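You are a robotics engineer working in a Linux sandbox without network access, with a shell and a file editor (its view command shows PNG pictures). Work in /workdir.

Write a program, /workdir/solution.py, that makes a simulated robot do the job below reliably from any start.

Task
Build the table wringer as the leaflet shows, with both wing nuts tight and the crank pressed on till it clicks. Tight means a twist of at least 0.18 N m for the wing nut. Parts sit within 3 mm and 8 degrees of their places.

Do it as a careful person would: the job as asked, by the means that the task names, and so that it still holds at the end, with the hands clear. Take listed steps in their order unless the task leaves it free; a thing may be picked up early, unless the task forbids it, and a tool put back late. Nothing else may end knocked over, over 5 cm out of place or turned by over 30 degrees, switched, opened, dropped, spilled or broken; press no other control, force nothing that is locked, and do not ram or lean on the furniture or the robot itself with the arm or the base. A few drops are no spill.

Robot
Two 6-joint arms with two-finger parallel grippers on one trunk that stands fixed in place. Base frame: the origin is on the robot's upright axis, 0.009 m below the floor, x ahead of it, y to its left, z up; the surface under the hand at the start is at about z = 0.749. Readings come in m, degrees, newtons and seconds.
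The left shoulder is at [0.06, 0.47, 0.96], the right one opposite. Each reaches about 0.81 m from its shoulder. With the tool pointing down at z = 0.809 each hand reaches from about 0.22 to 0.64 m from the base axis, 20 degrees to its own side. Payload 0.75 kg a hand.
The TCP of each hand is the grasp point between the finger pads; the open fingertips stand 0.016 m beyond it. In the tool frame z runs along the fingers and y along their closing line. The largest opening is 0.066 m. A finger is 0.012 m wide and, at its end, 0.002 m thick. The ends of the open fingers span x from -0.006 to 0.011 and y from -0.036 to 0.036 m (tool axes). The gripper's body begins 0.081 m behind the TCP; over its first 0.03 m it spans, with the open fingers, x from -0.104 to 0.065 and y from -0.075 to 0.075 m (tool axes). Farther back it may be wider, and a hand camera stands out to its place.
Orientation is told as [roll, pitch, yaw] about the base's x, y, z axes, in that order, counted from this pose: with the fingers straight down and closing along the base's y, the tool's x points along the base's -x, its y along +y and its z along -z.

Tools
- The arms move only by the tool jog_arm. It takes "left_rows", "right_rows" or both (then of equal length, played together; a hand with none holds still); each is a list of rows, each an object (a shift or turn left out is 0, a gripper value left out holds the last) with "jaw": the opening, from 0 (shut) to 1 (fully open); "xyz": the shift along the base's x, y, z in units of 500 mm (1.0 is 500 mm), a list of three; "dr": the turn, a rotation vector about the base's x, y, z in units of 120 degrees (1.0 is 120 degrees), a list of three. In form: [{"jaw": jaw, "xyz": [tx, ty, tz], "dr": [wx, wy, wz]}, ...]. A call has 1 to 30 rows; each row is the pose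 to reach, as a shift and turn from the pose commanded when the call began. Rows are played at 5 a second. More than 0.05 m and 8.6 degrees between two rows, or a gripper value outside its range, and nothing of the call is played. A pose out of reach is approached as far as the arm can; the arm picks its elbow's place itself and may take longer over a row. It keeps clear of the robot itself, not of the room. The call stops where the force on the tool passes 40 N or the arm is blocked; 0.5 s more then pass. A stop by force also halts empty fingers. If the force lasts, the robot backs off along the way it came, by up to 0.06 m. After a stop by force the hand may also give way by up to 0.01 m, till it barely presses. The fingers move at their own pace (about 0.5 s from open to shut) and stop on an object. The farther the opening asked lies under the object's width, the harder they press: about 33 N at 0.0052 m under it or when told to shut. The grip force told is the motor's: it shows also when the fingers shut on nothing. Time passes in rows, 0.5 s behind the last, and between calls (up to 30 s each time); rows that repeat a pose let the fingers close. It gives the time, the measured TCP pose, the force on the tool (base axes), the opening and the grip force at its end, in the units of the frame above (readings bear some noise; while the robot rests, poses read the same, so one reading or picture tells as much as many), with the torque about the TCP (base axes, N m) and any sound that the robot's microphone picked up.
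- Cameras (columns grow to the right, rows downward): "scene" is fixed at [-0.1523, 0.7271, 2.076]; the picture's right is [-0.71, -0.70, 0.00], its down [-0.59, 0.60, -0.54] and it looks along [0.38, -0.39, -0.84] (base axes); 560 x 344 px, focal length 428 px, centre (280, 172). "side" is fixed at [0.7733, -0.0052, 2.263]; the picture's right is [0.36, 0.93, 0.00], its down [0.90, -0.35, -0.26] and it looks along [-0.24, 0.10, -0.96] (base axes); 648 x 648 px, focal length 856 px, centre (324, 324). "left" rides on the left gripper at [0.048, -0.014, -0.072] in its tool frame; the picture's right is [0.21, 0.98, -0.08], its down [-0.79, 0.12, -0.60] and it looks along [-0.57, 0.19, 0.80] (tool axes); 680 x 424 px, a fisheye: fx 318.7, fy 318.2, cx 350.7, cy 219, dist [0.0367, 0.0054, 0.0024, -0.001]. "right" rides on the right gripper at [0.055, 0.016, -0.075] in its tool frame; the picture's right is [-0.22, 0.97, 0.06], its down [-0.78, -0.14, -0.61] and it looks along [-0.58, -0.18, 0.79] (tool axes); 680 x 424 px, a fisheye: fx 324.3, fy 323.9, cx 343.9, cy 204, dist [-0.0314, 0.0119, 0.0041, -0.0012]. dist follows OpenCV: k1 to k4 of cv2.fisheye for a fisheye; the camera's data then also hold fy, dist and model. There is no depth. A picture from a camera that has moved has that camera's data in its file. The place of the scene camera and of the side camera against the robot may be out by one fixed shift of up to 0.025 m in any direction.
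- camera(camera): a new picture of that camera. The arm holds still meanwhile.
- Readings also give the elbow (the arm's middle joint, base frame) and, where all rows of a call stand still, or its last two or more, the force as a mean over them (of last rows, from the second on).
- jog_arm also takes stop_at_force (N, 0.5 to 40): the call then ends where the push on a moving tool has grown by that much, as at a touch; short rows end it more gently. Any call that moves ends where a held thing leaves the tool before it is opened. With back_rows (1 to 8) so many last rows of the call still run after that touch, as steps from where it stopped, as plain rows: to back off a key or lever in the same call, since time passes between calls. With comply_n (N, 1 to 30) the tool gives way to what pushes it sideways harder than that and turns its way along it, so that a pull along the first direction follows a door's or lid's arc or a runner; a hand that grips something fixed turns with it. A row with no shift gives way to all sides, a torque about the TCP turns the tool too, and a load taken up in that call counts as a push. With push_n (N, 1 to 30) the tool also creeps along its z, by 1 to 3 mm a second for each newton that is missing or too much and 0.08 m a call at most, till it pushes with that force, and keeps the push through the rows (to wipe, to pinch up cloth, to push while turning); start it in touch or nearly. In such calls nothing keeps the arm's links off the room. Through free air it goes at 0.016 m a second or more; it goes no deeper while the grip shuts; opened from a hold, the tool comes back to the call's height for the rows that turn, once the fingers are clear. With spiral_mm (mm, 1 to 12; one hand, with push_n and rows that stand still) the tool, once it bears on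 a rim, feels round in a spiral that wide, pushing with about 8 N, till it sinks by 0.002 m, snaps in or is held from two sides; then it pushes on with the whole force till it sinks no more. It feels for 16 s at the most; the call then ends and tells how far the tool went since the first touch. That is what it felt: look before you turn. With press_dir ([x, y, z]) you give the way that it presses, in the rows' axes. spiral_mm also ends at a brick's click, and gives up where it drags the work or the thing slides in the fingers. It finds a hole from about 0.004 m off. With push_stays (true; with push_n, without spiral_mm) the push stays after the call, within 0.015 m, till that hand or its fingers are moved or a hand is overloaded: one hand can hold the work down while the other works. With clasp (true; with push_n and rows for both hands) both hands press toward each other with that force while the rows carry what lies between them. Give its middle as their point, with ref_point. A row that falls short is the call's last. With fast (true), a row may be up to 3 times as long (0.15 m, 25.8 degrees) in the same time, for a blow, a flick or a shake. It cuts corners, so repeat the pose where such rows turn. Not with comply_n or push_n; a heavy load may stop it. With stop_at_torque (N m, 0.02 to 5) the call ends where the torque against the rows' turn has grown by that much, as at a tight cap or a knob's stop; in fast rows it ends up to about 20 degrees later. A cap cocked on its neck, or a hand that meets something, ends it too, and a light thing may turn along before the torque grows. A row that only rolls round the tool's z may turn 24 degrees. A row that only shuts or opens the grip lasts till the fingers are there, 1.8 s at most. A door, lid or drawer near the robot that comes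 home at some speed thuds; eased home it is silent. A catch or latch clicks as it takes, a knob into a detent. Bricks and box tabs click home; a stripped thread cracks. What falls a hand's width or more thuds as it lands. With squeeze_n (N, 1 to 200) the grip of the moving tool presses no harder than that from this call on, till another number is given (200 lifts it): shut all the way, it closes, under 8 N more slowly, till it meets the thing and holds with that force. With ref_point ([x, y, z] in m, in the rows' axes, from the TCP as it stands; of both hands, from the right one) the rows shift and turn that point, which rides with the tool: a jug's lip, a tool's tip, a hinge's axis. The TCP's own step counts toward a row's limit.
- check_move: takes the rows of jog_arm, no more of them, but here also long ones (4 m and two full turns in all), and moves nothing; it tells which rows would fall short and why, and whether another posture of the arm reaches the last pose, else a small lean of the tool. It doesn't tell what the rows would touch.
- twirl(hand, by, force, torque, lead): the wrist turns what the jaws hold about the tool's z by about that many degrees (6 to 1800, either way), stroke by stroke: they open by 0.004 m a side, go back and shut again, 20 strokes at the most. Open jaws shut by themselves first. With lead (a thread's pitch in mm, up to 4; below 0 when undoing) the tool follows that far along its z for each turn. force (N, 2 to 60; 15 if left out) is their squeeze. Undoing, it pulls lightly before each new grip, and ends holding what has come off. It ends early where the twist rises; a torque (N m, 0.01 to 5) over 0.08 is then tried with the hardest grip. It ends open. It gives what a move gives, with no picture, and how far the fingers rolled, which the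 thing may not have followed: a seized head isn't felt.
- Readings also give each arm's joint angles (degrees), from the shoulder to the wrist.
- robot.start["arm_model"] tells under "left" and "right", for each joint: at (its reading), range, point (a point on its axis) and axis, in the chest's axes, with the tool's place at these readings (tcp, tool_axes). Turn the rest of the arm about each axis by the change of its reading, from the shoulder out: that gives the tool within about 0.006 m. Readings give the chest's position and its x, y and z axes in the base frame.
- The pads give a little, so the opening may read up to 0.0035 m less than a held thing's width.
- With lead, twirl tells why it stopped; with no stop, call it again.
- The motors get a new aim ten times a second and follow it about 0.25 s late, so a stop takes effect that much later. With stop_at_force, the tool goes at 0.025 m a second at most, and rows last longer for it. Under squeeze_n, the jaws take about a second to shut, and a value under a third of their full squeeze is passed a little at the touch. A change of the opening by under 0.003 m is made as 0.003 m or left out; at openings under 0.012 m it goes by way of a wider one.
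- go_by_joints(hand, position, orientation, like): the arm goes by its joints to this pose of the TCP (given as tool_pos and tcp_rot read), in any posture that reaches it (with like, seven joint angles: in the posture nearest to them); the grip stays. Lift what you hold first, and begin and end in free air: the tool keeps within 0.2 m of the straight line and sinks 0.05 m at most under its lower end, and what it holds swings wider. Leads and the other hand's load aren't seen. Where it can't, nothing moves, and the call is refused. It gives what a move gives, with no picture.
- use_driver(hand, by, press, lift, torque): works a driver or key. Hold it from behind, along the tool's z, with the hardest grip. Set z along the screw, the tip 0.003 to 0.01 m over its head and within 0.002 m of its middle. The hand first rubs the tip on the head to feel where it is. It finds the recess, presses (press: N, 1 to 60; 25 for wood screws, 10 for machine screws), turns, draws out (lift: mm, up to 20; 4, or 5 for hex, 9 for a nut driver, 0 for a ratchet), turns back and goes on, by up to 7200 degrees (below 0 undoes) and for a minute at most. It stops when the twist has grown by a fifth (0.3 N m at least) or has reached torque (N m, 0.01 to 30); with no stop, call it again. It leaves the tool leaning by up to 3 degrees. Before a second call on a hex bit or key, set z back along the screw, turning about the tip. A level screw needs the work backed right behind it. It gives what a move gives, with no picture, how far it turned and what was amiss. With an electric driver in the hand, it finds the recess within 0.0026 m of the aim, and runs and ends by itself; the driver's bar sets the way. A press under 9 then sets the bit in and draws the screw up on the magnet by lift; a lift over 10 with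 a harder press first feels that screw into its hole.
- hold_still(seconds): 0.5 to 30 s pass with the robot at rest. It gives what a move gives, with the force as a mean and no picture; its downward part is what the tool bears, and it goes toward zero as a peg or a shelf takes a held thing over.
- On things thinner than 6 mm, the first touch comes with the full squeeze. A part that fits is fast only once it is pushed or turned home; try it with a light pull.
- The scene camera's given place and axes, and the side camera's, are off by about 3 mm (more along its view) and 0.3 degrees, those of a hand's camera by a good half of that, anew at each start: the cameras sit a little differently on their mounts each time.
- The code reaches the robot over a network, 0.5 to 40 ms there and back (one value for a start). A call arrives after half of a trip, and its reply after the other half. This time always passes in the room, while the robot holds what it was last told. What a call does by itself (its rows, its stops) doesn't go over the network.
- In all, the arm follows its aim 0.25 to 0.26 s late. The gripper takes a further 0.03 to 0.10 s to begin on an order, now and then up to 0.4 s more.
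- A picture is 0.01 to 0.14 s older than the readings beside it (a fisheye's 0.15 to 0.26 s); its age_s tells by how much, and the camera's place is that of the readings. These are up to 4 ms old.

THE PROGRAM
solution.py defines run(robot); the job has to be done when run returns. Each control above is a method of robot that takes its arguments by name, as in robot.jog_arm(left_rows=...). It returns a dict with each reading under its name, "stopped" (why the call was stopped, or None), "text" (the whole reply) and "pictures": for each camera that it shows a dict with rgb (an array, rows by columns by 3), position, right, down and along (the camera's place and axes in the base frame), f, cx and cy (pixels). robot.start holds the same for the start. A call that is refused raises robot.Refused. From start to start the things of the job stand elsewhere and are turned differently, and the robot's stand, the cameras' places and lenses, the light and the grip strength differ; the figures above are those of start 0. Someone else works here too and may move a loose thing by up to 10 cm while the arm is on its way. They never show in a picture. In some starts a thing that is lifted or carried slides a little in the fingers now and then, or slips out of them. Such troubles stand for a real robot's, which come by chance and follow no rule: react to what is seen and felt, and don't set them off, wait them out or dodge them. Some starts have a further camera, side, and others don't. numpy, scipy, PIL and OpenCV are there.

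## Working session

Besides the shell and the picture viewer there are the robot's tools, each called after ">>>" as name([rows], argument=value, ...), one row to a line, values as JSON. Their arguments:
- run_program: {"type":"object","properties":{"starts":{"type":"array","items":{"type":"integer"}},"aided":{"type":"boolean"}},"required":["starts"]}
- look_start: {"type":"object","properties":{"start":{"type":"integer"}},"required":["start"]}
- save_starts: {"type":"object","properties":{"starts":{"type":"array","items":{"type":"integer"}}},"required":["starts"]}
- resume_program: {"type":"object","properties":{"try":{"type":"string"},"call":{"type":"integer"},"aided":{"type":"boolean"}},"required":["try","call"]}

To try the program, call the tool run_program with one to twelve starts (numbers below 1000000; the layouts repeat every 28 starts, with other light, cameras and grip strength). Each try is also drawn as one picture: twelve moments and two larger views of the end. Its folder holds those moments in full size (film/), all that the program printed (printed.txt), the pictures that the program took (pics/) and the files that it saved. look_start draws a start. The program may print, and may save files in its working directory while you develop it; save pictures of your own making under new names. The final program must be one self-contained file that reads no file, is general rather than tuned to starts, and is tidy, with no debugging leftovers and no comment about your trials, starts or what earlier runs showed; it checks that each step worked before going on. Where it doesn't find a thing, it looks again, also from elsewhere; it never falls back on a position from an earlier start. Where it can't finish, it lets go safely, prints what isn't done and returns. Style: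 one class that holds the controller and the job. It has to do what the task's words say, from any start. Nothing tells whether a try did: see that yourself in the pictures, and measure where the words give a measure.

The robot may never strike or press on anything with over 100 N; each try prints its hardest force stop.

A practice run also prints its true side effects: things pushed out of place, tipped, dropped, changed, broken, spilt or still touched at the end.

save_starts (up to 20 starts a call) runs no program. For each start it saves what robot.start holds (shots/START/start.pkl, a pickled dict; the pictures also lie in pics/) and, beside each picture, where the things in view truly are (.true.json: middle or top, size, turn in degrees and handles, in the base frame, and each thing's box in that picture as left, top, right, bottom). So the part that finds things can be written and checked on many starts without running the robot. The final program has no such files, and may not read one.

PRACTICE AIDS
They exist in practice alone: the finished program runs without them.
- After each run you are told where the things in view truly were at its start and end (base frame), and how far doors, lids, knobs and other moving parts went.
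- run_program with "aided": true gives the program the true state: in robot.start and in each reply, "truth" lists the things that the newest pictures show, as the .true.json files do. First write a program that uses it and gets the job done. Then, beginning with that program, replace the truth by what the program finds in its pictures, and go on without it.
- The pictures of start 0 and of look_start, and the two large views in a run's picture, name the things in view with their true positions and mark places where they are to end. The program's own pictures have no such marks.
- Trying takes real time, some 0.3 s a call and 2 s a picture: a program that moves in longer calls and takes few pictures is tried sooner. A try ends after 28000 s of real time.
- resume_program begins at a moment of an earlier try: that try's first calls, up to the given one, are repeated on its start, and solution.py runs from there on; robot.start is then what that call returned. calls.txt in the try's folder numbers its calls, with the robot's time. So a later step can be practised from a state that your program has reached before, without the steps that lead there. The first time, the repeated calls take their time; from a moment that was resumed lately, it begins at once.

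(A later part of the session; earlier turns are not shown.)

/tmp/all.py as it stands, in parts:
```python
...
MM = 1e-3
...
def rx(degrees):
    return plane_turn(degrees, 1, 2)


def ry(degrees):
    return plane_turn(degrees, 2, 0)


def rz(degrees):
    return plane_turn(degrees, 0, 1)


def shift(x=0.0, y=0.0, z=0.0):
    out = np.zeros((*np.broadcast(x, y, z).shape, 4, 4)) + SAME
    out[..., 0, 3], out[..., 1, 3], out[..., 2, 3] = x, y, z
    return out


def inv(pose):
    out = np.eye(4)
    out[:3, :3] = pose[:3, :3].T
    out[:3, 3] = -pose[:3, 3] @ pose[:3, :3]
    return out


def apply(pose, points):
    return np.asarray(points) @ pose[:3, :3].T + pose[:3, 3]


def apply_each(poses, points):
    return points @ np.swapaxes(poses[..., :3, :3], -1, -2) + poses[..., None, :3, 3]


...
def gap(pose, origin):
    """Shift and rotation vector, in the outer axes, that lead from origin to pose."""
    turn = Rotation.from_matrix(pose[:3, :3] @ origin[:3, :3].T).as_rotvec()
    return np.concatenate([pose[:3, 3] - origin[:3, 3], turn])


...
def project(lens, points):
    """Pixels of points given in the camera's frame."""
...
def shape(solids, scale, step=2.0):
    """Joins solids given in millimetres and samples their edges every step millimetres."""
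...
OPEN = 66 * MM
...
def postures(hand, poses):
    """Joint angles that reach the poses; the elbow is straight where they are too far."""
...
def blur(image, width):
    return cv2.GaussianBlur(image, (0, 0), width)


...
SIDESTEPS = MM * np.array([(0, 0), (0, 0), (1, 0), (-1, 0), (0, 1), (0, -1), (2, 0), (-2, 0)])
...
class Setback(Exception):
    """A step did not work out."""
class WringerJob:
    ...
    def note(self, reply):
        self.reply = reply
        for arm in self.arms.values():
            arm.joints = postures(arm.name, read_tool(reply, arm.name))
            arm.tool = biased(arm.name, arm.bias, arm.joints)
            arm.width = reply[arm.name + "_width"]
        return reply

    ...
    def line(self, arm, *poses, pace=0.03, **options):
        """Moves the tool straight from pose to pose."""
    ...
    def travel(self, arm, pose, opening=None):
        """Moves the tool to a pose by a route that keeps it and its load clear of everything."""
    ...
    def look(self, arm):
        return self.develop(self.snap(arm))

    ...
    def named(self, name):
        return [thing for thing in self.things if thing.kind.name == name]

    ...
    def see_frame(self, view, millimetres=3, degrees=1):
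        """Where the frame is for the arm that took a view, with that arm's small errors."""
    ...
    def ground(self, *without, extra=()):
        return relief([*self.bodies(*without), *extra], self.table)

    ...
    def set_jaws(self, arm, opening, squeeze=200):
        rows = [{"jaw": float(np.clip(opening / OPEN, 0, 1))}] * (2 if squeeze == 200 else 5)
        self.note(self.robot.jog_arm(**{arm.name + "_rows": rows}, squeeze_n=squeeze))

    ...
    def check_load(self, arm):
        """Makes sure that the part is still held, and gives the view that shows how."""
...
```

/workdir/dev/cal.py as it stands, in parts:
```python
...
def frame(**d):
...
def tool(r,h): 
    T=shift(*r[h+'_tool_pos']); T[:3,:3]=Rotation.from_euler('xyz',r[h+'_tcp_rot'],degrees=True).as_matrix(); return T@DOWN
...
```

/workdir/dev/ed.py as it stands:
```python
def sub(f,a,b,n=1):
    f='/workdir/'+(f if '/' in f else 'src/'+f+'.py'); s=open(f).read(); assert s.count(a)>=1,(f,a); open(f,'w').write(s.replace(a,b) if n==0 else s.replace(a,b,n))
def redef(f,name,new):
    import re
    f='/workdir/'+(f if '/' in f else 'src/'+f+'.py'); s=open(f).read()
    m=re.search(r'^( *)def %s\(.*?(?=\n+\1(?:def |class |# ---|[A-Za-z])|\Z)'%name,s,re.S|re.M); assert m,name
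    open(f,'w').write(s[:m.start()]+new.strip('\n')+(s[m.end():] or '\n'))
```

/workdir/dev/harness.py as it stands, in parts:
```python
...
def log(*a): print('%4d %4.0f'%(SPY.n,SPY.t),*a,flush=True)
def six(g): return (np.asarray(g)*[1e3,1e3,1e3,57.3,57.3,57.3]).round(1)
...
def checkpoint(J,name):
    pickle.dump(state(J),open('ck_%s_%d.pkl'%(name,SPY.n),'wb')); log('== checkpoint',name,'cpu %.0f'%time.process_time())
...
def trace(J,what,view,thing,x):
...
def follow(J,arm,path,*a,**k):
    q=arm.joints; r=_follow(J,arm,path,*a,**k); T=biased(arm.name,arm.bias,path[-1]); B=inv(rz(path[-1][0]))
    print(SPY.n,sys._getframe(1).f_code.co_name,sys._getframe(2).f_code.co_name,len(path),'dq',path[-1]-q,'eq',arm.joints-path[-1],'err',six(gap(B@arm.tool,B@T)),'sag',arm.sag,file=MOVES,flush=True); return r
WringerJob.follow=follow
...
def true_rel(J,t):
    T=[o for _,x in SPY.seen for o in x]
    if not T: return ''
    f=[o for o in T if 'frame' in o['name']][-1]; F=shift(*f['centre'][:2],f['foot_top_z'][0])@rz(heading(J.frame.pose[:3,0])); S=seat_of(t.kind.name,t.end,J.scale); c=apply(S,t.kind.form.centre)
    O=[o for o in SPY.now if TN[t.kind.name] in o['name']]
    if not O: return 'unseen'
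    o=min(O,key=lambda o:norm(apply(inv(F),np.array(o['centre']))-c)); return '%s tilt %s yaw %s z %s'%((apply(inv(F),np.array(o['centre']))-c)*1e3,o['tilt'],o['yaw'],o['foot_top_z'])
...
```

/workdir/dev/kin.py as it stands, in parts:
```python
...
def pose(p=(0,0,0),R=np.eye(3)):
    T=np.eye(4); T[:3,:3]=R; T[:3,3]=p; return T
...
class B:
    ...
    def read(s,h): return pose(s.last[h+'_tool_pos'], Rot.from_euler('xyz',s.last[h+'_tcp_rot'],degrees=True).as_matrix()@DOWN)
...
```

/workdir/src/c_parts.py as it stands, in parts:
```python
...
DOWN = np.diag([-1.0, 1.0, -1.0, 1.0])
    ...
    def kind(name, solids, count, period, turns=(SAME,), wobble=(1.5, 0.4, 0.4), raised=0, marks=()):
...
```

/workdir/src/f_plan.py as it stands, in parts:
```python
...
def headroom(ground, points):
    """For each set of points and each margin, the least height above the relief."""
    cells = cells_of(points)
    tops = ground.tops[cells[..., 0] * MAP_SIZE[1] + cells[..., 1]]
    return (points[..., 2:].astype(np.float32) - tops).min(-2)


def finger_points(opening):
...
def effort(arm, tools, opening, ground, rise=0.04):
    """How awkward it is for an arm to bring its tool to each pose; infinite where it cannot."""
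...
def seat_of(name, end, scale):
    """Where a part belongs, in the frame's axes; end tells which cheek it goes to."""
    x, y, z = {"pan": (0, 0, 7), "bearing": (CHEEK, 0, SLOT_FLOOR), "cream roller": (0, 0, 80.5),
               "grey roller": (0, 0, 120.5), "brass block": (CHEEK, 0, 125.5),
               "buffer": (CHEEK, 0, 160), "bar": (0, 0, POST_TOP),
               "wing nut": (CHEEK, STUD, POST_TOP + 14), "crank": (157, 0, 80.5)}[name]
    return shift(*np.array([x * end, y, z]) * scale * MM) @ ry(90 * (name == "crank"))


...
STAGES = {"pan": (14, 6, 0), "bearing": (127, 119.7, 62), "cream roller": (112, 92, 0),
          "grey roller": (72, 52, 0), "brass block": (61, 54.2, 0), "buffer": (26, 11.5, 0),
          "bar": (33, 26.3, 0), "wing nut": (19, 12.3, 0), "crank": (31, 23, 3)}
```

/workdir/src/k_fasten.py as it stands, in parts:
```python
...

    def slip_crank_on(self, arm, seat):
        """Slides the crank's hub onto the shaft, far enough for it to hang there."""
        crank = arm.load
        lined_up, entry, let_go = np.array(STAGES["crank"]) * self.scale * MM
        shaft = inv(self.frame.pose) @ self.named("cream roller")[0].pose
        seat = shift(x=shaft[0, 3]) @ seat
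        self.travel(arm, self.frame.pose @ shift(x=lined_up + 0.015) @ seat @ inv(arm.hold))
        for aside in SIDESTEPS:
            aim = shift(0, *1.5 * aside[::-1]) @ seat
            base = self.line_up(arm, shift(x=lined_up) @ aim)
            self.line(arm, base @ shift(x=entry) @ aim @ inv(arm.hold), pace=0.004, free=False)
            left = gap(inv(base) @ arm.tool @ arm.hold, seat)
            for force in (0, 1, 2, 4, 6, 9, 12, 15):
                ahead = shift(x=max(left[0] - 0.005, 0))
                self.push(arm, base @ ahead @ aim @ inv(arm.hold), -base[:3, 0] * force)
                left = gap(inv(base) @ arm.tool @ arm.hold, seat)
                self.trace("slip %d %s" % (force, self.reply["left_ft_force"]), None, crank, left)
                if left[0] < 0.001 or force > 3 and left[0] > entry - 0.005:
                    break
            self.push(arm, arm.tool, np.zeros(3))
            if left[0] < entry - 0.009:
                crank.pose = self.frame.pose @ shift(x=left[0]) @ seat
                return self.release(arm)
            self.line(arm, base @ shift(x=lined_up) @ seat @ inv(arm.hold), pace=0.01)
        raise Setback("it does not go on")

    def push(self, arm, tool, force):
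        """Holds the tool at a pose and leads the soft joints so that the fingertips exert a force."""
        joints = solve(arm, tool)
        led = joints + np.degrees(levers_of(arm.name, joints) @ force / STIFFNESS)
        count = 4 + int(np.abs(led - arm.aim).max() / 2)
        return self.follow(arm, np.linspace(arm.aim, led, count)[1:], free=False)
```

```bash
cd /workdir; dev/lo 027
```

```text
1105 1689 resumed /workdir/runs/026_start48/ck_crank_1105.pkl
1107 1690 frame frame s34 w36 n225 [-0.9 0.1 -1.4 -0.1 -0.3 -0.4] 
1109 1692 4 [6.8, -7.6, -1.2] [-2 -0.5 0.8 -0.1 -0.2 0.2] [-1.1 21.9 36.8] t [-3.7 0.1 0.4] t [-2.8 1.1 0.8] t [[0.516, 0.484, 0.834]]
1111 1693 6 [6.2, -8.6, -1.5] [-2.4 -0.6 0.8 0.3 -0.2 0.2] [-2.1 22.3 36.8] t [-3.7 0.1 0.4] t [-2.8 1.1 0.8] t [[0.516, 0.484, 0.834]]
1113 1695 8 [6.6, -9.7, -2.4] [-3.1 -1 0.3 0.3 -0.1 0.1] [-2.4 21.3 36.8] t [-4.6 0.5 0.4] t [-2.8 1.1 0.8] t [[0.516, 0.484, 0.834]]
1115 1696 10 [5.8, -10.2, -1.6] [-4.1 -1.1 0.4 0.2 0 0.2] [-3.4 21.7 36.8] t [-5 -0.4 0.4] t [-4.1 0.6 0.8] t [[0.516, 0.484, 0.834]]
1117 1698 12 [9.3, -13.6, -2.2] [-5.2 -0.7 0.6 0.2 0.1 0.2] [-4.3 22.1 36.8] t [-6.8 0.3 0.4] t [-5 1 0.8] t [[0.516, 0.484, 0.834]]
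1119 1699 14 [10.2, -17.4, -2.3] [-6.7 -0.9 0.5 0.3 0.1 0.4] [-5.6 21.6 36.8] t [-8.1 -0.2 1.4] t [-5.9 1.4 0.8] t [[0.516, 0.484, 0.834]]
1121 1700 16 [11.1, -17.4, -3.8] [-7 -1 0.4 0.5 -0.1 0.1] [-5.6 21.6 37.8] t [-8.1 -0.2 1.4] t [-7.2 0.8 0.8] t [[0.516, 0.484, 0.834]]
1123 1702 18 [10.0, -17.8, -3.0] [-7.3 -0.9 0.3 0.4 -0.1 0.2] [-5.6 21.6 37.8] t [-8.1 -0.2 1.4] t [-7.2 0.8 0.8] t [[0.516, 0.484, 0.834]]
1125 1703 20 [12.8, -21.0, -3.0] [-7.4 -1 0.5 0.5 -0.1 0.2] [-6.5 22 37.8] t [-8.1 -0.2 1.4] t [-7.2 0.8 0.8] t [[0.516, 0.484, 0.834]]
1126 1705 STOP jog_arm stopped in row 3 (left hand): the arm was blocked (hand on something outside); the commanded pose is now the measured one
1127 1705 22 [0.2, -0.3, -0.3] [-5.7 -1.7 1 0.5 -0.3 -0.1] [-5.6 21.6 37.8] t [-8.1 -0.2 1.4] t [-6.9 1.8 0.8] t [[0.516, 0.484, 0.834]]
1128 1707 STOP jog_arm stopped in row 7 (left hand): the arm was blocked (hand on something outside); the commanded pose is now the measured one
1129 1707 24 [1.5, -1.0, 0.9] [-5.6 -1.8 0.9 0.6 0.1 0 ] [-5.6 21.6 36.8] t [-8.1 -0.2 1.4] t [-6.9 1.8 0.8] t [[0.516, 0.484, 0.834]]
1130 1710 STOP jog_arm stopped in row 7 (left hand): the arm was blocked (hand on something outside); the commanded pose is now the measured one
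1131 1710 26 [0.0, -1.0, 0.7] [-5.7 -1.6 0.8 0.6 0.2 -0.1] [-4.7 21.2 36.8] t [-8.1 -0.2 1.4] t [-6.9 1.8 0.8] t [[0.516, 0.484, 0.834]]
1132 1712 STOP jog_arm stopped in row 8 (left hand): the arm was blocked (hand on something outside); the commanded pose is now the measured one
1133 1712 28 [0.3, 0.0, 0.6] [-5.6 -1.7 0.9 0.8 0.2 -0.1] [-4.7 21.2 36.8] t [-8.1 -0.2 1.4] t [-6.9 1.8 0.8] t [[0.516, 0.484, 0.834]]
1135 1714 0 [-6.2, 1.7, 3.2] [-5.4 -1 0.8 0 0.2 -0.2] [-4.7 21.2 36.8] t [-8.1 -0.2 1.4] t [-6.9 1.8 0.8] t [[0.516, 0.484, 0.834]]
1135 1714 == checkpoint pressed cpu 2
1136 1714 frame frame s32 w33 n250 [-1.6 0.1 -1.6 -0.3 -0.1 -0.2] 
1136 1714 == checkpoint end cpu 2
```

```bash
cd /workdir; ls runs/026*/pics | tail -5; python - <<'EOF'
import cv2,numpy as np,glob
a=cv2.imread(sorted(glob.glob('runs/027*/pics/*left*.png'))[-1]); P=sorted(glob.glob('runs/026*/v12*.jpg'))
g=lambda a:(255*(a/255.)**.7).astype(np.uint8)
ims=[g(a)]+[cv2.resize(cv2.imread(p),(680,424),interpolation=cv2.INTER_AREA) for p in P[:3]]
cv2.imwrite('/tmp/t.jpg',np.vstack([np.hstack(ims[:2]),np.hstack(ims[2:])]))
EOF
ls dev/*.png dev/*.jpg | head -30; grep -c . runs/026*/out.txt; grep -i "heard" runs/02[67]*/out.txt
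```

```text
1270_left.png
1272_left.json
1272_left.png
1274_left.json
1274_left.png
dev/a.png
dev/b.png
120ls: cannot access 'dev/*.jpg': No such file or directory
```

View /tmp/t.jpg

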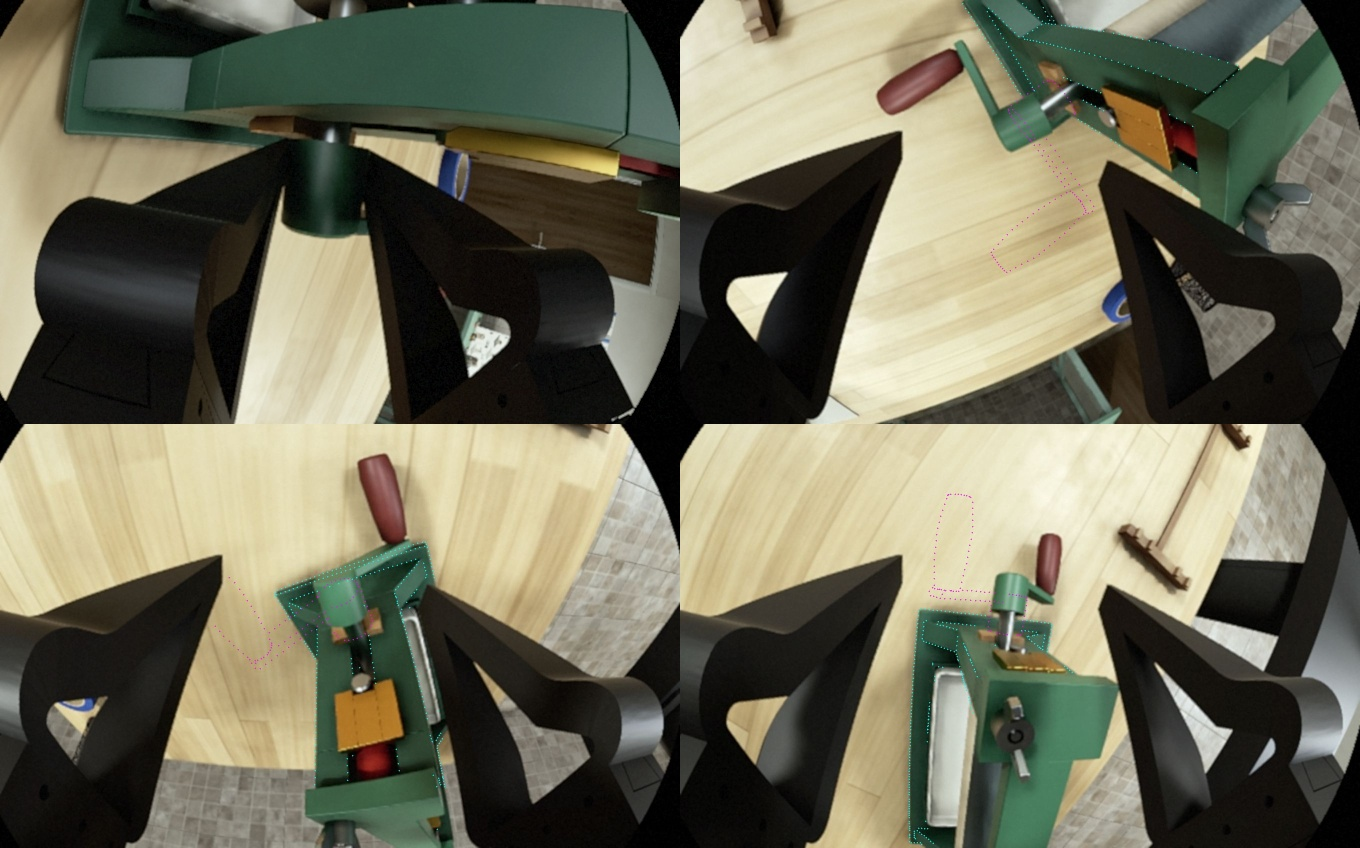

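```bash
cd /workdir; cat > dev/x4.py <<'EOF'
RESUME=['/workdir/runs/026_start48/ck_crank_1105.pkl']
def main(J):
    t=J.named('crank')[0]; R=J.named('cream roller')[0]; G=J.named('grey roller')[0]; arm=J.arms['left']
    base=J.see_frame(J.look(arm)); seat=J.crank_seat
    for f,n in ((30,10),(30,10),(30,20)):
        J.note(J.robot.jog_arm(left_rows=[{}]*n,push_n=f,press_dir=(-base[:3,0]).tolist())); F=J.reply['left_ft_force']; left=gap(inv(base)@arm.tool@arm.hold,seat); J.look(arm)
        log(f,F,six(left),true_rel(J,t)[:18],true_rel(J,R)[:18],true_rel(J,G)[:18],[o['centre'] for o in SPY.now if 'frame' in o['name']])
    checkpoint(J,'pressed'); J.see_frame(J.look(arm))
EOF
dev/mk dev/harness.py dev/x4.py
```

```text
(no output)
```

>>> resume_program(try="026_start48", call=1197, aided=true)

```text
start 48: the program ran to its end; ended at 1701 s after 8 calls; force stops 0; side effects: wringer block is still touched; wringer crank is still touched; picture: runs/028_start48/film.png
truly, at the start (base frame, m): green wringer frame middle [0.625, 0.071, 0.834], turned -78.0 degrees; white drip pan middle [0.607, 0.304, 0.745], turned -162.0 degrees; wooden bearing block middle [0.528, 0.549, 0.746], turned -169.0 degrees; wooden bearing block middle [0.617, -0.125, 0.746], turned 109.0 degrees; brass pressure block middle [0.424, -0.209, 0.758], turned 139.0 degrees; brass pressure block middle [0.51, -0.143, 0.758], turned -35.0 degrees; red rubber buffer middle [0.447, 0.414, 0.746], turned -173.0 degrees; red rubber buffer middle [0.463, -0.323, 0.746], turned 8.0 degrees; cream drive roller middle [0.481, 0.07, 0.761], turned -7.0 degrees; grey top roller middle [0.403, 0.076, 0.761], turned 177.0 degrees; green top bar middle [0.753, 0.5, 0.743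], turned -87.0 degrees; wing nut middle [0.534, -0.306, 0.744], turned -90.0 degrees; wing nut middle [0.577, -0.162, 0.744], turned 31.0 degrees; green wringer crank middle [0.614, -0.315, 0.749], turned 16.0 degrees; wooden roller rest middle [0.438, 0.075, 0.75], turned -93.0 degrees
truly, at the end (base frame, m): green wringer frame middle [0.488, 0.499, 0.834], turned -79.0 degrees; white drip pan middle [0.489, 0.498, 0.753], turned -79.0 degrees; wooden bearing block middle [0.511, 0.375, 0.803], turned 101.0 degrees; wooden bearing block middle [0.463, 0.624, 0.802], turned -79.0 degrees; brass pressure block middle [0.512, 0.375, 0.874], turned 101.0 degrees; brass pressure block middle [0.464, 0.623, 0.874], turned -79.0 degrees; cream drive roller middle [0.488, 0.496, 0.814], turned -169.0 degrees; grey top roller middle [0.487, 0.506, 0.851], turned -169.0 degrees; green top bar middle [0.489, 0.5, 0.912], turned -79.0 degrees; wing nut middle [0.532, 0.378, 0.929], turned -154.0 degrees; wing nut middle [0.483, 0.627, 0.929], turned -131.0 degrees; green wringer crank middle [0.545, 0.324, 0.822], turned 11.0 degrees; wooden roller rest middle [0.434, 0.076, 0.75], turned -93.0 degrees
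```

```bash
cd /workdir; dev/lo 028
```

```text
1105 1689 resumed /workdir/runs/026_start48/ck_crank_1105.pkl
1106 1689 frame frame s34 w35 n225 [-0.7 -0.1 -1.3 0 -0.4 -0.4] 
1107 1692 TEXT left joints allow a turn about the tool's z of: [180.0, -160.0]
1107 1692 TEXT stops so far: 9, the hardest at 40 N
1108 1692 30 [18.8, -21.0, -12.7] [-11.4 -17.5 2.4 -0.9 -2.9 -5.3] [-5.7 10.8 36.8] t [-8.5 -1.1 1.4] t [-7.2 0.8 0.8] t [[0.509, 0.484, 0.834]]
1109 1695 STOP jog_arm stopped in row 10 (left hand): the arm was blocked (hand on something outside); the commanded pose is now the measured one
1109 1695 TEXT left joints allow a turn about the tool's z of: [180.0, -160.0]
1109 1695 TEXT stops so far: 10, the hardest at 40 N
1109 1695 TEXT stopped in row 10 (left hand): the arm was blocked (hand on something outside); the commanded pose is now the measured one
1110 1695 30 [0.0, 1.0, -2.3] [-21 -28.6 3.2 -0.9 -3.8 -8.2] [-4.7 2.8 35.8] t [-8.5 -1.1 1.4] t [-6.9 1.8 0.8] t [[0.501, 0.492, 0.834]]
1111 1700 TEXT left joints allow a turn about the tool's z of: [190.0, -150.0]
1111 1700 TEXT stops so far: 10, the hardest at 40 N
1112 1700 30 [14.4, -26.0, -9.3] [-35.7 -50.9 2 -1.1 -6.4 -16.5] [-5.3 -14.3 34.8 [-8.5 -1.1 1.4] t [-6.9 1.8 0.8] t [[0.488, 0.499, 0.834]]
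1112 1700 == checkpoint pressed cpu 1
1113 1700 frame frame s4 w4 n260 [2.2 2.4 -0.2 0.1 0 0.4] 
Traceback (most recent call last):
 File "solution.py", line 2357, in run
 try: main(J)
 ~~~~^^^
 File "solution.py", line 2368, in main
 checkpoint(J,'pressed'); J.see_frame(J.look(arm))
 ~~~~~~~~~~~^^^^^^^^^^^^^
 File "solution.py", line 1837, in see_frame
 raise Setback("the frame is not where it was")
<run_path>.Setback: the frame is not where it was
1113 1700 == checkpoint end cpu 1
```

```bash
cd /workdir; ls runs | tr '\n' ' '; find . -iname "*leaf*" | head; grep -l -i leaf runs/00[1-6]*/solution.py | head; for d in runs/00[1-5]*; do echo $d $(ls $d/pics 2>/dev/null| wc -l); done | head -20; ls /tmp/*.png /tmp/*.jpg dev
```

```text
002_start1 004_start2 005_start2 006_start18 007_start13 008_start10 008_start12 008_start17 008_start20 008_start3 008_start8 009_start13 009_start18 009_start2 010_start56 010_start57 010_start60 010_start62 010_start65 010_start70 010_start71 010_start74 010_start75 010_start78 010_start80 010_start83 011_start17 012_start17 013_start17 014_start17 015_start17 015_start20 016_start28 016_start29 016_start30 016_start31 016_start32 016_start33 016_start34 016_start35 016_start36 016_start37 016_start38 016_start39 017_start28 017_start33 017_start35 018_start28 018_start29 018_start33 018_start35 019_start28 019_start33 019_start35 019_start48 020_start48 021_start48 022_start48 023_start48 024_start48 025_start48 026_start48 027_start48 028_start48 runs/002_start1 8
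runs/004_start2 18
runs/005_start2 154
/tmp/L00.png
/tmp/L01.png
/tmp/L02.png
/tmp/L03.png
/tmp/L04.png
/tmp/L05.png
/tmp/L06.png
/tmp/L07.png
/tmp/L08.png
/tmp/L09.png
/tmp/L10.png
/tmp/L11.png
/tmp/L12.png
/tmp/L13.png
/tmp/L14.png
/tmp/L15.png
/tmp/L16.png
/tmp/L17.png
/tmp/L18.png
/tmp/L19.png
/tmp/L20.png
/tmp/L21.png
/tmp/L22.png
/tmp/L23.png
/tmp/L24.png
/tmp/L25.png
/tmp/L26.png
/tmp/L27.png
/tmp/t.jpg
/tmp/t1.jpg

dev:
a.png
b.png
base0.py
c1.py
c2.py
c3.py
c4.py
c5.py
c6.py
c7.py
c8.py
cal.py
ed.py
harness.py
kin.py
lg
lib.py
lo
m1.py
m2.py
m3.py
mk
o0.txt
o1.txt
obs18.pkl
off18.pkl
p1.py
p2.py
pall
par
plan_view.py
t1.py
t10.py
t11.py
t12.py
t13.py
t14.py
t15.py
t16.py
t17.py
t18.py
t2.py
t20.py
t21.py
t3.py
t4.py
t5.py
t6.py
t7.py
t8.py
t9.py
tl
util.py
x1.py
x2.py
x3.py
x4.py
```

```bash
cd /workdir; python - <<'EOF'
import cv2,numpy as np,glob
F=sorted(glob.glob('runs/00[5679]*/pics/*.png')); print(len(F))
# leaflet close-ups: large share of bright grey pixels
S=[]
for f in F:
    a=cv2.imread(f); 
    if a.shape[:2]!=(424,680): continue
    h=cv2.cvtColor(cv2.blur(a,(5,5)),cv2.COLOR_BGR2HSV); S.append((((h[...,1]<28)&(h[...,2]>150))[:200].mean(),f))
S.sort(reverse=True)
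ims=[]
for s,f in S[:12]:
    im=cv2.resize(cv2.imread(f),(340,212),interpolation=cv2.INTER_AREA); cv2.putText(im,f[5:8]+' '+f.split('/')[-1],(3,205),0,.5,(0,255,255),1); ims.append(im)
cv2.imwrite('/tmp/t.jpg',np.vstack([np.hstack(ims[i:i+4]) for i in (0,4,8)]))
EOF
```

```text
209
```

View /tmp/t.jpg

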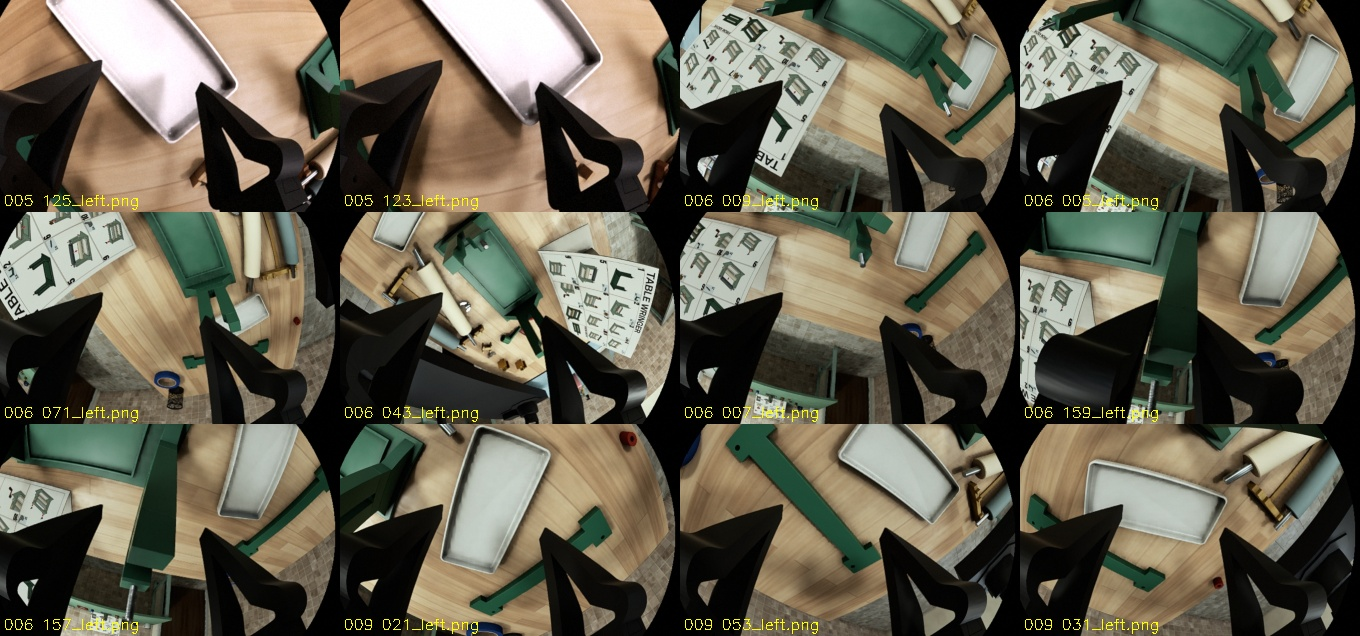

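```bash
cd /workdir; cat > dev/x5.py <<'EOF'
RESUME=['/workdir/runs/025_start48/ck_nuts_1080.pkl']
def main(J):
    L=J.named('leaflet')[0]; s=L.kind.form.high[0]/.215; face=L.pose@shift(0,-.098*s,0)@rx(60); ground=J.ground(); k=0
    for u,v in [(-.16,.05),(-.055,.05),(.055,.05),(.16,.05),(.16,.14),(.16,.225),(-.16,.14)]:
        spot=face@shift(u*s,v*s); best=[]
        way,slope,roll,far=np.reshape(np.meshgrid(np.arange(0,360,45),(0,15,30,42),np.arange(0,360,30),(.125,.15,.18,.22)),(4,-1))
        cams=spot@rz(way)@ry(slope)@shift(z=far)@DOWN@rz(roll)
        for arm in J.arms.values():
            T=cams@rx(-14)@inv(arm.mount); c=effort(arm,T,OPEN,ground,0)+60*far+slope/15+np.where(headroom(ground,apply_each(T,finger_points(OPEN)))[:,3]>0,0,np.inf); best.append((c.min(),arm.name,T[c.argmin()]))
        c,h,T=min(best); log(c,h)
        if np.isinf(c): continue
        J.travel(J.arms[h],T,OPEN); w=J.look(J.arms[h]); y,x=np.mgrid[.06:-.06:-.0003,-.068:.068:.0003]
        P=project(w.lens,apply(inv(w.pose)@spot,np.dstack([x,y,0*x]).reshape(-1,3))).reshape(*x.shape,2).astype(np.float32)
        cv2.imwrite('leaf%d.png'%k,cv2.remap(np.ascontiguousarray(w.rgb[...,::-1]),P[...,0],P[...,1],cv2.INTER_CUBIC)); k+=1
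EOF
dev/mk dev/harness.py dev/x5.py
```

```text
(no output)
```

>>> resume_program(try="025_start48", call=1080, aided=true)

```text
start 48: the program ran to its end; ended at 1596 s after 15 calls; force stops 0; side effects: none; picture: runs/029_start48/film.png
truly, at the start (base frame, m): green wringer frame middle [0.625, 0.071, 0.834], turned -78.0 degrees; white drip pan middle [0.607, 0.304, 0.745], turned -162.0 degrees; wooden bearing block middle [0.528, 0.549, 0.746], turned -169.0 degrees; wooden bearing block middle [0.617, -0.125, 0.746], turned 109.0 degrees; brass pressure block middle [0.424, -0.209, 0.758], turned 139.0 degrees; brass pressure block middle [0.51, -0.143, 0.758], turned -35.0 degrees; red rubber buffer middle [0.447, 0.414, 0.746], turned -173.0 degrees; red rubber buffer middle [0.463, -0.323, 0.746], turned 8.0 degrees; cream drive roller middle [0.481, 0.07, 0.761], turned -7.0 degrees; grey top roller middle [0.403, 0.076, 0.761], turned 177.0 degrees; green top bar middle [0.753, 0.5, 0.743], turned -87.0 degrees; wing nut middle [0.534, -0.306, 0.744], turned -90.0 degrees; wing nut middle [0.577, -0.162, 0.744], turned 31.0 degrees; green wringer crank middle [0.614, -0.315, 0.749], turned 16.0 degrees; wooden roller rest middle [0.438, 0.075, 0.75], turned -93.0 degrees
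truly, at the end (base frame, m): green wringer frame middle [0.516, 0.484, 0.834], turned -68.0 degrees; white drip pan middle [0.518, 0.483, 0.753], turned -68.0 degrees; wooden bearing block middle [0.564, 0.366, 0.802], turned 112.0 degrees; wooden bearing block middle [0.469, 0.601, 0.802], turned -68.0 degrees; brass pressure block middle [0.564, 0.367, 0.874], turned 112.0 degrees; brass pressure block middle [0.469, 0.601, 0.874], turned -68.0 degrees; cream drive roller middle [0.52, 0.472, 0.813], turned -158.0 degrees; grey top roller middle [0.518, 0.483, 0.851], turned -158.0 degrees; green top bar middle [0.517, 0.485, 0.912], turned -68.0 degrees; wing nut middle [0.582, 0.374, 0.929], turned -143.0 degrees; wing nut middle [0.488, 0.609, 0.929], turned -120.0 degrees; green wringer crank middle [0.614, -0.315, 0.749], turned 16.0 degrees; wringer leaflet middle [0.875, -0.209, 0.879], turned -94.0 degrees; wooden roller rest middle [0.434, 0.076, 0.75], turned -93.0 degrees
```

```bash
cd /workdir; dev/lo 029; python - <<'EOF'
import cv2,numpy as np,glob
ims=[cv2.imread(f) for f in sorted(glob.glob('runs/029*/leaf*.png'))][:6]
while len(ims)<6: ims.append(ims[0]*0)
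cv2.imwrite('/tmp/t.jpg',np.vstack([np.hstack(ims[:3]),np.hstack(ims[3:])]),[1,92])
EOF
```

```text
1080 1578 resumed /workdir/runs/025_start48/ck_nuts_1080.pkl
1080 1578 17.198681351958335 right
1083 1584 13.156546357737895 right
1085 1585 10.486802730722367 right
1087 1587 8.972530202899222 right
1089 1589 9.46430605008785 right
1091 1591 10.852814974276672 right
1093 1593 19.159933477894835 right
1095 1596 == checkpoint end cpu 2
```

View /tmp/t.jpg

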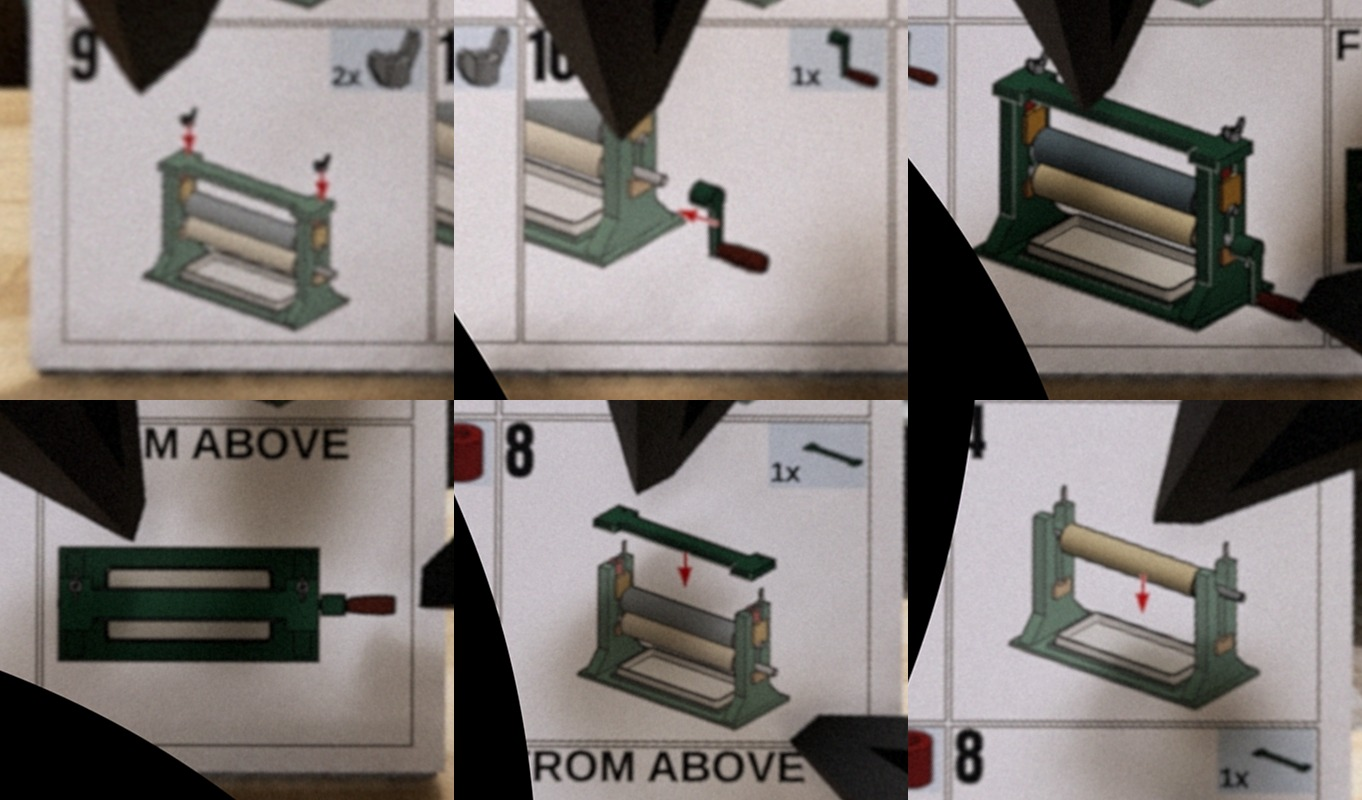

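```bash
cd /workdir/dev; python - <<'EOF'
from ed import *
sub('f_plan','"crank": (157, 0, 80.5)','"crank": (160, 0, 80.5)')
sub('f_plan','"crank": (31, 23, 3)','"crank": (44, 20, 0)')
redef('k_fasten','slip_crank_on','''    def slip_crank_on(self, arm, seat):
        """Slides the crank's hub onto the shaft, nearing it in steps that the joints learn from."""
        crank = arm.load
        lined_up, entry, _ = np.array(STAGES["crank"]) * self.scale * MM
        seat = shift(x=(inv(self.frame.pose) @ self.named("cream roller")[0].pose)[0, 3]) @ seat
        self.travel(arm, self.frame.pose @ shift(x=lined_up) @ seat @ inv(arm.hold))
        for aside in SIDESTEPS:
            aim = shift(0, *2 * aside[::-1]) @ seat
            for ahead in (18, 13, 9, 6, 3.5):
                if ahead in (18, 9):
                    base = self.see_frame(self.check_load(arm))
                self.line(arm, base @ shift(x=entry + ahead * MM) @ aim @ inv(arm.hold), pace=0.004)
                self.trace("near", None, crank, gap(inv(base) @ arm.tool @ arm.hold, aim))
            self.line(arm, base @ shift(x=entry - 0.009) @ aim @ inv(arm.hold), pace=0.004, free=False)
            self.trace("enter", None, crank, gap(inv(base) @ arm.tool @ arm.hold, seat))
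            if gap(inv(base) @ arm.tool @ arm.hold, seat)[0] < entry - 0.005:
                self.line(arm, base @ seat @ inv(arm.hold), pace=0.004, free=False)
                return self.press_home(arm, base, seat)
            self.line(arm, base @ shift(x=lined_up) @ seat @ inv(arm.hold), pace=0.01)
        raise Setback("it does not go on")
''')
s=open('harness.py').read().replace("'sag',arm.sag,file","'sag',arm.sag,'q',arm.joints,'lag',(arm.joints-postures(arm.name,arm.command))*10,arm.name,k.get('free',True),file"); open('harness.py','w').write(s)
EOF
cd ..; cat > dev/x4.py <<'EOF'
RESUME=['/workdir/runs/026_start48/ck_crank_1105.pkl']
def press_home(J,arm,base,seat):
    t=J.named('crank')[0]; R=J.named('cream roller')[0]; G=J.named('grey roller')[0]
    def say(f):
        F=J.reply['left_ft_force']; left=gap(inv(base)@arm.tool@arm.hold,seat); J.look(arm)
        log(f,F,six(left),true_rel(J,t)[:18],true_rel(J,R)[:18],true_rel(J,G)[:18],[o['centre'] for o in SPY.now if 'frame' in o['name']])
    say('in'); J.base=base; J.crank_seat=seat; checkpoint(J,'in')
    for f in (12,20):
        J.push(arm,base@seat@inv(arm.hold),-base[:3,0]*f); log(J.reply['left_ft_force']); J.push(arm,base@seat@inv(arm.hold),np.zeros(3)); say(f)
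    J.push(arm,base@seat@inv(arm.hold),base[:3,0]*4); say(-4)
    checkpoint(J,'pressed')
WringerJob.press_home=press_home
def main(J):
    J.slip_crank_on(J.arms['left'],shift(x=.003*J.scale)@J.crank_seat)
EOF
dev/mk dev/harness.py dev/x4.py
```

```text
(no output)
```

>>> resume_program(try="026_start48", call=1105, aided=true)

```text
start 48: the program ran to its end; ended at 1639 s after 19 calls; force stops 0; side effects: wringer crank is still touched; picture: runs/030_start48/film.png
truly, at the start (base frame, m): green wringer frame middle [0.625, 0.071, 0.834], turned -78.0 degrees; white drip pan middle [0.607, 0.304, 0.745], turned -162.0 degrees; wooden bearing block middle [0.528, 0.549, 0.746], turned -169.0 degrees; wooden bearing block middle [0.617, -0.125, 0.746], turned 109.0 degrees; brass pressure block middle [0.424, -0.209, 0.758], turned 139.0 degrees; brass pressure block middle [0.51, -0.143, 0.758], turned -35.0 degrees; red rubber buffer middle [0.447, 0.414, 0.746], turned -173.0 degrees; red rubber buffer middle [0.463, -0.323, 0.746], turned 8.0 degrees; cream drive roller middle [0.481, 0.07, 0.761], turned -7.0 degrees; grey top roller middle [0.403, 0.076, 0.761], turned 177.0 degrees; green top bar middle [0.753, 0.5, 0.743], turned -87.0 degrees; wing nut middle [0.534, -0.306, 0.744], turned -90.0 degrees; wing nut middle [0.577, -0.162, 0.744], turned 31.0 degrees; green wringer crank middle [0.614, -0.315, 0.749], turned 16.0 degrees; wooden roller rest middle [0.438, 0.075, 0.75], turned -93.0 degrees
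truly, at the end (base frame, m): green wringer frame middle [0.517, 0.484, 0.834], turned -68.0 degrees; white drip pan middle [0.518, 0.483, 0.753], turned -68.0 degrees; wooden bearing block middle [0.564, 0.367, 0.802], turned 112.0 degrees; wooden bearing block middle [0.469, 0.602, 0.802], turned -68.0 degrees; brass pressure block middle [0.563, 0.367, 0.874], turned 112.0 degrees; brass pressure block middle [0.469, 0.602, 0.874], turned -68.0 degrees; red rubber buffer middle [0.563, 0.367, 0.895], turned 123.0 degrees; cream drive roller middle [0.519, 0.477, 0.814], turned -158.0 degrees; grey top roller middle [0.515, 0.488, 0.851], turned -158.0 degrees; green top bar middle [0.517, 0.485, 0.912], turned -68.0 degrees; wing nut middle [0.582, 0.374, 0.929], turned -143.0 degrees; wing nut middle [0.488, 0.609, 0.929], turned -120.0 degrees; green wringer crank middle [0.611, 0.308, 0.826], turned 21.0 degrees; wooden roller rest middle [0.434, 0.076, 0.75], turned -93.0 degrees; masking tape middle [0.957, 0.507, 0.749], turned -137.0 degrees
```

```bash
cd /workdir; dev/lo 030 | head -60
```

```text
1105 1615 resumed /workdir/runs/026_start48/ck_crank_1105.pkl
1107 1621 load crank s56 w24 n22 [-0.2 0 0.2 -0.2 -0.6 0 ] dw -1.0
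1107 1621 frame frame s48 w49 n109 [-1 1.4 -1.6 0.1 0.4 -0.4] 
1108 1622 near crank [35.6 -1.3 -5.1 -0.3 0.4 -0.1] 
1109 1624 near crank [30.9 -1 -3 -0.3 0.3 0 ] 
1110 1624 load crank s54 w23 n22 [-0.1 -0.1 0 -0.1 -0.5 0 ] dw -1.0
1110 1624 frame frame s45 w45 n139 [-0.4 1.9 -1.2 0 0.5 -0.8] 
1111 1625 near crank [28.3 0.1 -1.4 0.2 -0.1 0.1] 
1112 1626 near crank [24.2 -0.7 -0.1 0 -0.1 0 ] 
1113 1627 near crank [22.3 -0.1 -1 0 -0.1 0 ] 
1114 1629 enter crank [13 -1.9 1.8 0 -0.2 -0.5] 
1116 1630 in [6.3, -5.8, -2.9] [4.3 -1.7 1.7 0 0.1 -0.5] [4.7 19.4 37.8] t [1.3 -0.9 0.4] t [1.3 0.5 0.8] tilt [[0.517, 0.484, 0.834]]
1116 1630 == checkpoint in cpu 1
1117 1632 [1.8, -9.6, 0.1]
1119 1634 12 [-0.5, -0.2, -3.4] [0.5 -0.6 1.8 0.1 -0.1 0.3] [1.4 21.8 37.8] t [-0.5 -0.1 0.4] t [0 0 0.8] tilt [[0.517, 0.484, 0.834]]
1120 1636 [3.6, -17.1, 2.1]
1122 1637 20 [-1.8, 0.5, -3.5] [-0.9 -0.4 2.3 -0.3 -0.3 0.7] [-0.4 22.6 37.8] t [-5 -0.4 0.4] t [-4.5 -0.3 0.8] t [[0.517, 0.484, 0.834]]
1124 1639 -4 [-0.6, 1.6, -5.3] [6.4 -1.9 2.9 0 -0.6 -0.5] [7 19.5 38.8] t [-4 -0.8 1.4] t [-4.5 -0.3 0.8] t [[0.517, 0.484, 0.834]]
1124 1639 == checkpoint pressed cpu 1
1124 1639 == checkpoint end cpu 1
```

```bash
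cd /workdir; cat > dev/x4.py <<'EOF'
RESUME=['/workdir/runs/030_start48/ck_in_1116.pkl']
def main(J):
    arm=J.arms['left']; base=J.base; seat=J.crank_seat
    t=J.named('crank')[0]; R=J.named('cream roller')[0]; G=J.named('grey roller')[0]
    def say(f):
        F=J.reply['left_ft_force']; left=gap(inv(base)@arm.tool@arm.hold,seat); J.look(arm)
        log(f,F,six(left),'w%.1f'%(arm.width*1e3),true_rel(J,t)[:36],true_rel(J,R)[:18],true_rel(J,G)[:6])
    off=shift(0,-.001,.0015)
    J.set_jaws(arm,arm.width+.005); J.note(J.robot.hold_still(seconds=3)); say('open'); J.set_jaws(arm,0); say('shut'); checkpoint(J,'hang')
    for f,a in ((3,0),(5,0),(7,0),(7,10),(7,20),(7,30),(7,10),(7,-10),(7,-20),(7,-30),(7,0),(12,0),(16,0),(20,0),(0,0)):
        x=gap(inv(base)@arm.tool@arm.hold,seat)[0]
        J.push(arm,base@off@shift(x=x)@seat@rz(a)@inv(arm.hold),-base[:3,0]*f); say((f,a))
EOF
dev/mk dev/harness.py dev/x4.py
```

```text
(no output)
```

>>> resume_program(try="030_start48", call=1116, aided=true)

```text
start 48: the program ran to its end; ended at 1673 s after 35 calls; force stops 0; side effects: wringer block is still touched; wringer crank is still touched; picture: runs/031_start48/film.png
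truly, at the start (base frame, m): green wringer frame middle [0.625, 0.071, 0.834], turned -78.0 degrees; white drip pan middle [0.607, 0.304, 0.745], turned -162.0 degrees; wooden bearing block middle [0.528, 0.549, 0.746], turned -169.0 degrees; wooden bearing block middle [0.617, -0.125, 0.746], turned 109.0 degrees; brass pressure block middle [0.424, -0.209, 0.758], turned 139.0 degrees; brass pressure block middle [0.51, -0.143, 0.758], turned -35.0 degrees; red rubber buffer middle [0.447, 0.414, 0.746], turned -173.0 degrees; red rubber buffer middle [0.463, -0.323, 0.746], turned 8.0 degrees; cream drive roller middle [0.481, 0.07, 0.761], turned -7.0 degrees; grey top roller middle [0.403, 0.076, 0.761], turned 177.0 degrees; green top bar middle [0.753, 0.5, 0.743], turned -87.0 degrees; wing nut middle [0.534, -0.306, 0.744], turned -90.0 degrees; wing nut middle [0.577, -0.162, 0.744], turned 31.0 degrees; green wringer crank middle [0.614, -0.315, 0.749], turned 16.0 degrees; wooden roller rest middle [0.438, 0.075, 0.75], turned -93.0 degrees
truly, at the end (base frame, m): green wringer frame middle [0.516, 0.484, 0.834], turned -68.0 degrees; white drip pan middle [0.518, 0.483, 0.753], turned -68.0 degrees; wooden bearing block middle [0.563, 0.367, 0.803], turned 112.0 degrees; wooden bearing block middle [0.469, 0.602, 0.802], turned -68.0 degrees; brass pressure block middle [0.564, 0.367, 0.874], turned 112.0 degrees; brass pressure block middle [0.47, 0.602, 0.874], turned -68.0 degrees; red rubber buffer middle [0.565, 0.367, 0.896], turned 121.0 degrees; cream drive roller middle [0.52, 0.474, 0.814], turned 21.0 degrees; grey top roller middle [0.516, 0.484, 0.851], turned -158.0 degrees; green top bar middle [0.517, 0.485, 0.912], turned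 -68.0 degrees; wing nut middle [0.582, 0.374, 0.929], turned -143.0 degrees; wing nut middle [0.488, 0.609, 0.929], turned -120.0 degrees; green wringer crank middle [0.579, 0.302, 0.787], turned -174.0 degrees; wooden roller rest middle [0.434, 0.076, 0.75], turned -93.0 degrees; masking tape middle [0.957, 0.507, 0.749], turned -137.0 degrees
```

```bash
cd /workdir; dev/lo 031 | head -60
```

```text
1116 1630 resumed /workdir/runs/030_start48/ck_in_1116.pkl
1119 1635 open [6.7, -5.0, -2.9] [0.2 0.8 2.3 0.2 -0.3 -0.1] w28.5 [5.3 -13.3 -3.2] tilt 98 yaw 170 [1.3 -0.9 0.4] t [1.3 0
1121 1637 shut [2.9, -1.5, 0.1] [-0.2 -0.4 1.4 -0.1 -0.3 -0.1] w23.0 [6.2 -13.7 -2.2] tilt 97 yaw 173 [1.3 -0.9 1.4] t [0.9 
1121 1637 == checkpoint hang cpu 1
1123 1638 (3, 0) [7.2, -7.1, -0.5] [-1.1 -1.1 1.5 -0.1 -0.1 0.2] w23.0 [5.3 -13.3 -2.2] tilt 96 yaw 175 [0.4 -0.5 1.4] t [0.9 
1125 1639 (5, 0) [8.7, -8.5, -0.2] [-4.3 -0.6 1.5 0 0.2 0.4] w23.0 [2.5 -12.2 -2.2] tilt 96 yaw 176 [0 -1.4 0.4] t [0 0
1127 1641 (7, 0) [8.4, -9.4, 0.4] [-6.4 -0.7 1.4 -0.1 0.2 0.4] w22.6 [1.6 -11.8 -1.2] tilt 95 yaw 179 [-0.9 -1.1 0.4] t [-0.9 
1129 1644 (7, 10) [2.4, -7.1, 0.1] [-9.6 -1.6 1.5 9.7 -0.3 1 ] w22.6 [0.3 -6.9 -1.2] tilt 94 yaw 163.0 z [-0.9 -1.1 1.4] t [-0.4 
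1131 1646 (7, 20) [2.6, -7.8, 0.7] [-9.8 -1.6 1.8 19.8 -0.9 0.6] w22.6 [0 -2.5 -1.2] tilt 94 yaw 61.0 z [-0.9 -1.1 1.4] t [-0.4 
1133 1649 (7, 30) [2.9, -7.8, 0.5] [-9.9 -1.5 2.2 29.8 -1 0.5] w22.6 [0.1 2.9 -0.2] tilt 94 yaw 37.0 z [-0.5 -0.1 1.4] t [0 0
1135 1652 (7, 10) [5.3, -7.7, -0.9] [-10 0.1 1.7 10.3 -0.5 0.5] w22.6 [0.2 -4.7 -1.2] tilt 94 yaw 163.0 z [-1 1.2 1.4] t [-0.5 
1137 1656 (7, -10) [4.9, -6.8, -2.4] [-9.8 -0.6 1.6 -9.8 -0.6 0.5] w22.6 [0.4 -14.6 1.8] tilt 93 yaw -168 [-0.1 0.8 1.4] t [-0.5 
1139 1659 (7, -20) [-2.4, -3.3, -0.5] [-9.5 -1.4 1.7 -19.8 -0.8 0.6] w22.6 [-0.2 -18.6 4.8] tilt 92 yaw -165 [-0.5 -0.1 1.4] t [-0.5 
1141 1661 (7, -30) [-3.2, -2.8, -6.5] [-9.5 -1.3 1.5 -29.4 -0.6 0.6] w22.6 [0.5 -22.2 7.8] tilt 91 yaw -164 [-0.5 -0.1 1.4] t [-0.5 
1143 1666 (7, 0) [6.6, -11.1, -5.5] [-9.6 -1.8 1.8 -0.3 -0.2 0.7] w22.6 [-0.3 -11 -0.2] tilt 94 yaw -174 [-0.5 -0.1 1.4] t [-0.9 
1145 1668 (12, 0) [8.5, -16.3, -1.3] [-10 -1.7 1.3 0.1 -0.4 0.5] w22.6 [-0.3 -11 -0.2] tilt 93 yaw -174 [-0.5 -0.1 1.4] t [-0.9 
1147 1669 (16, 0) [9.6, -20.5, 0.0] [-10.3 -1.6 1.2 0.3 -0.3 0.5] w22.6 [-0.3 -11 -0.2] tilt 93 yaw -174 [-0.5 -0.1 1.4] t [-0.9 
1149 1671 (20, 0) [9.5, -20.7, -2.7] [-10.6 -1.5 1.2 0.4 -0.3 0.5] w22.6 [-0.3 -11 -0.2] tilt 94 yaw -174 [-1.4 0.3 1.4] t [-0.9 
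1151 1673 (0, 0) [1.0, -0.7, -6.0] [-9.3 -1.5 2 -0.1 -0.4 0.3] w22.6 [0.7 -11.4 -0.2] tilt 93 yaw -174 [-0.5 -0.1 1.4] t [0 0
1151 1673 == checkpoint end cpu 2
```

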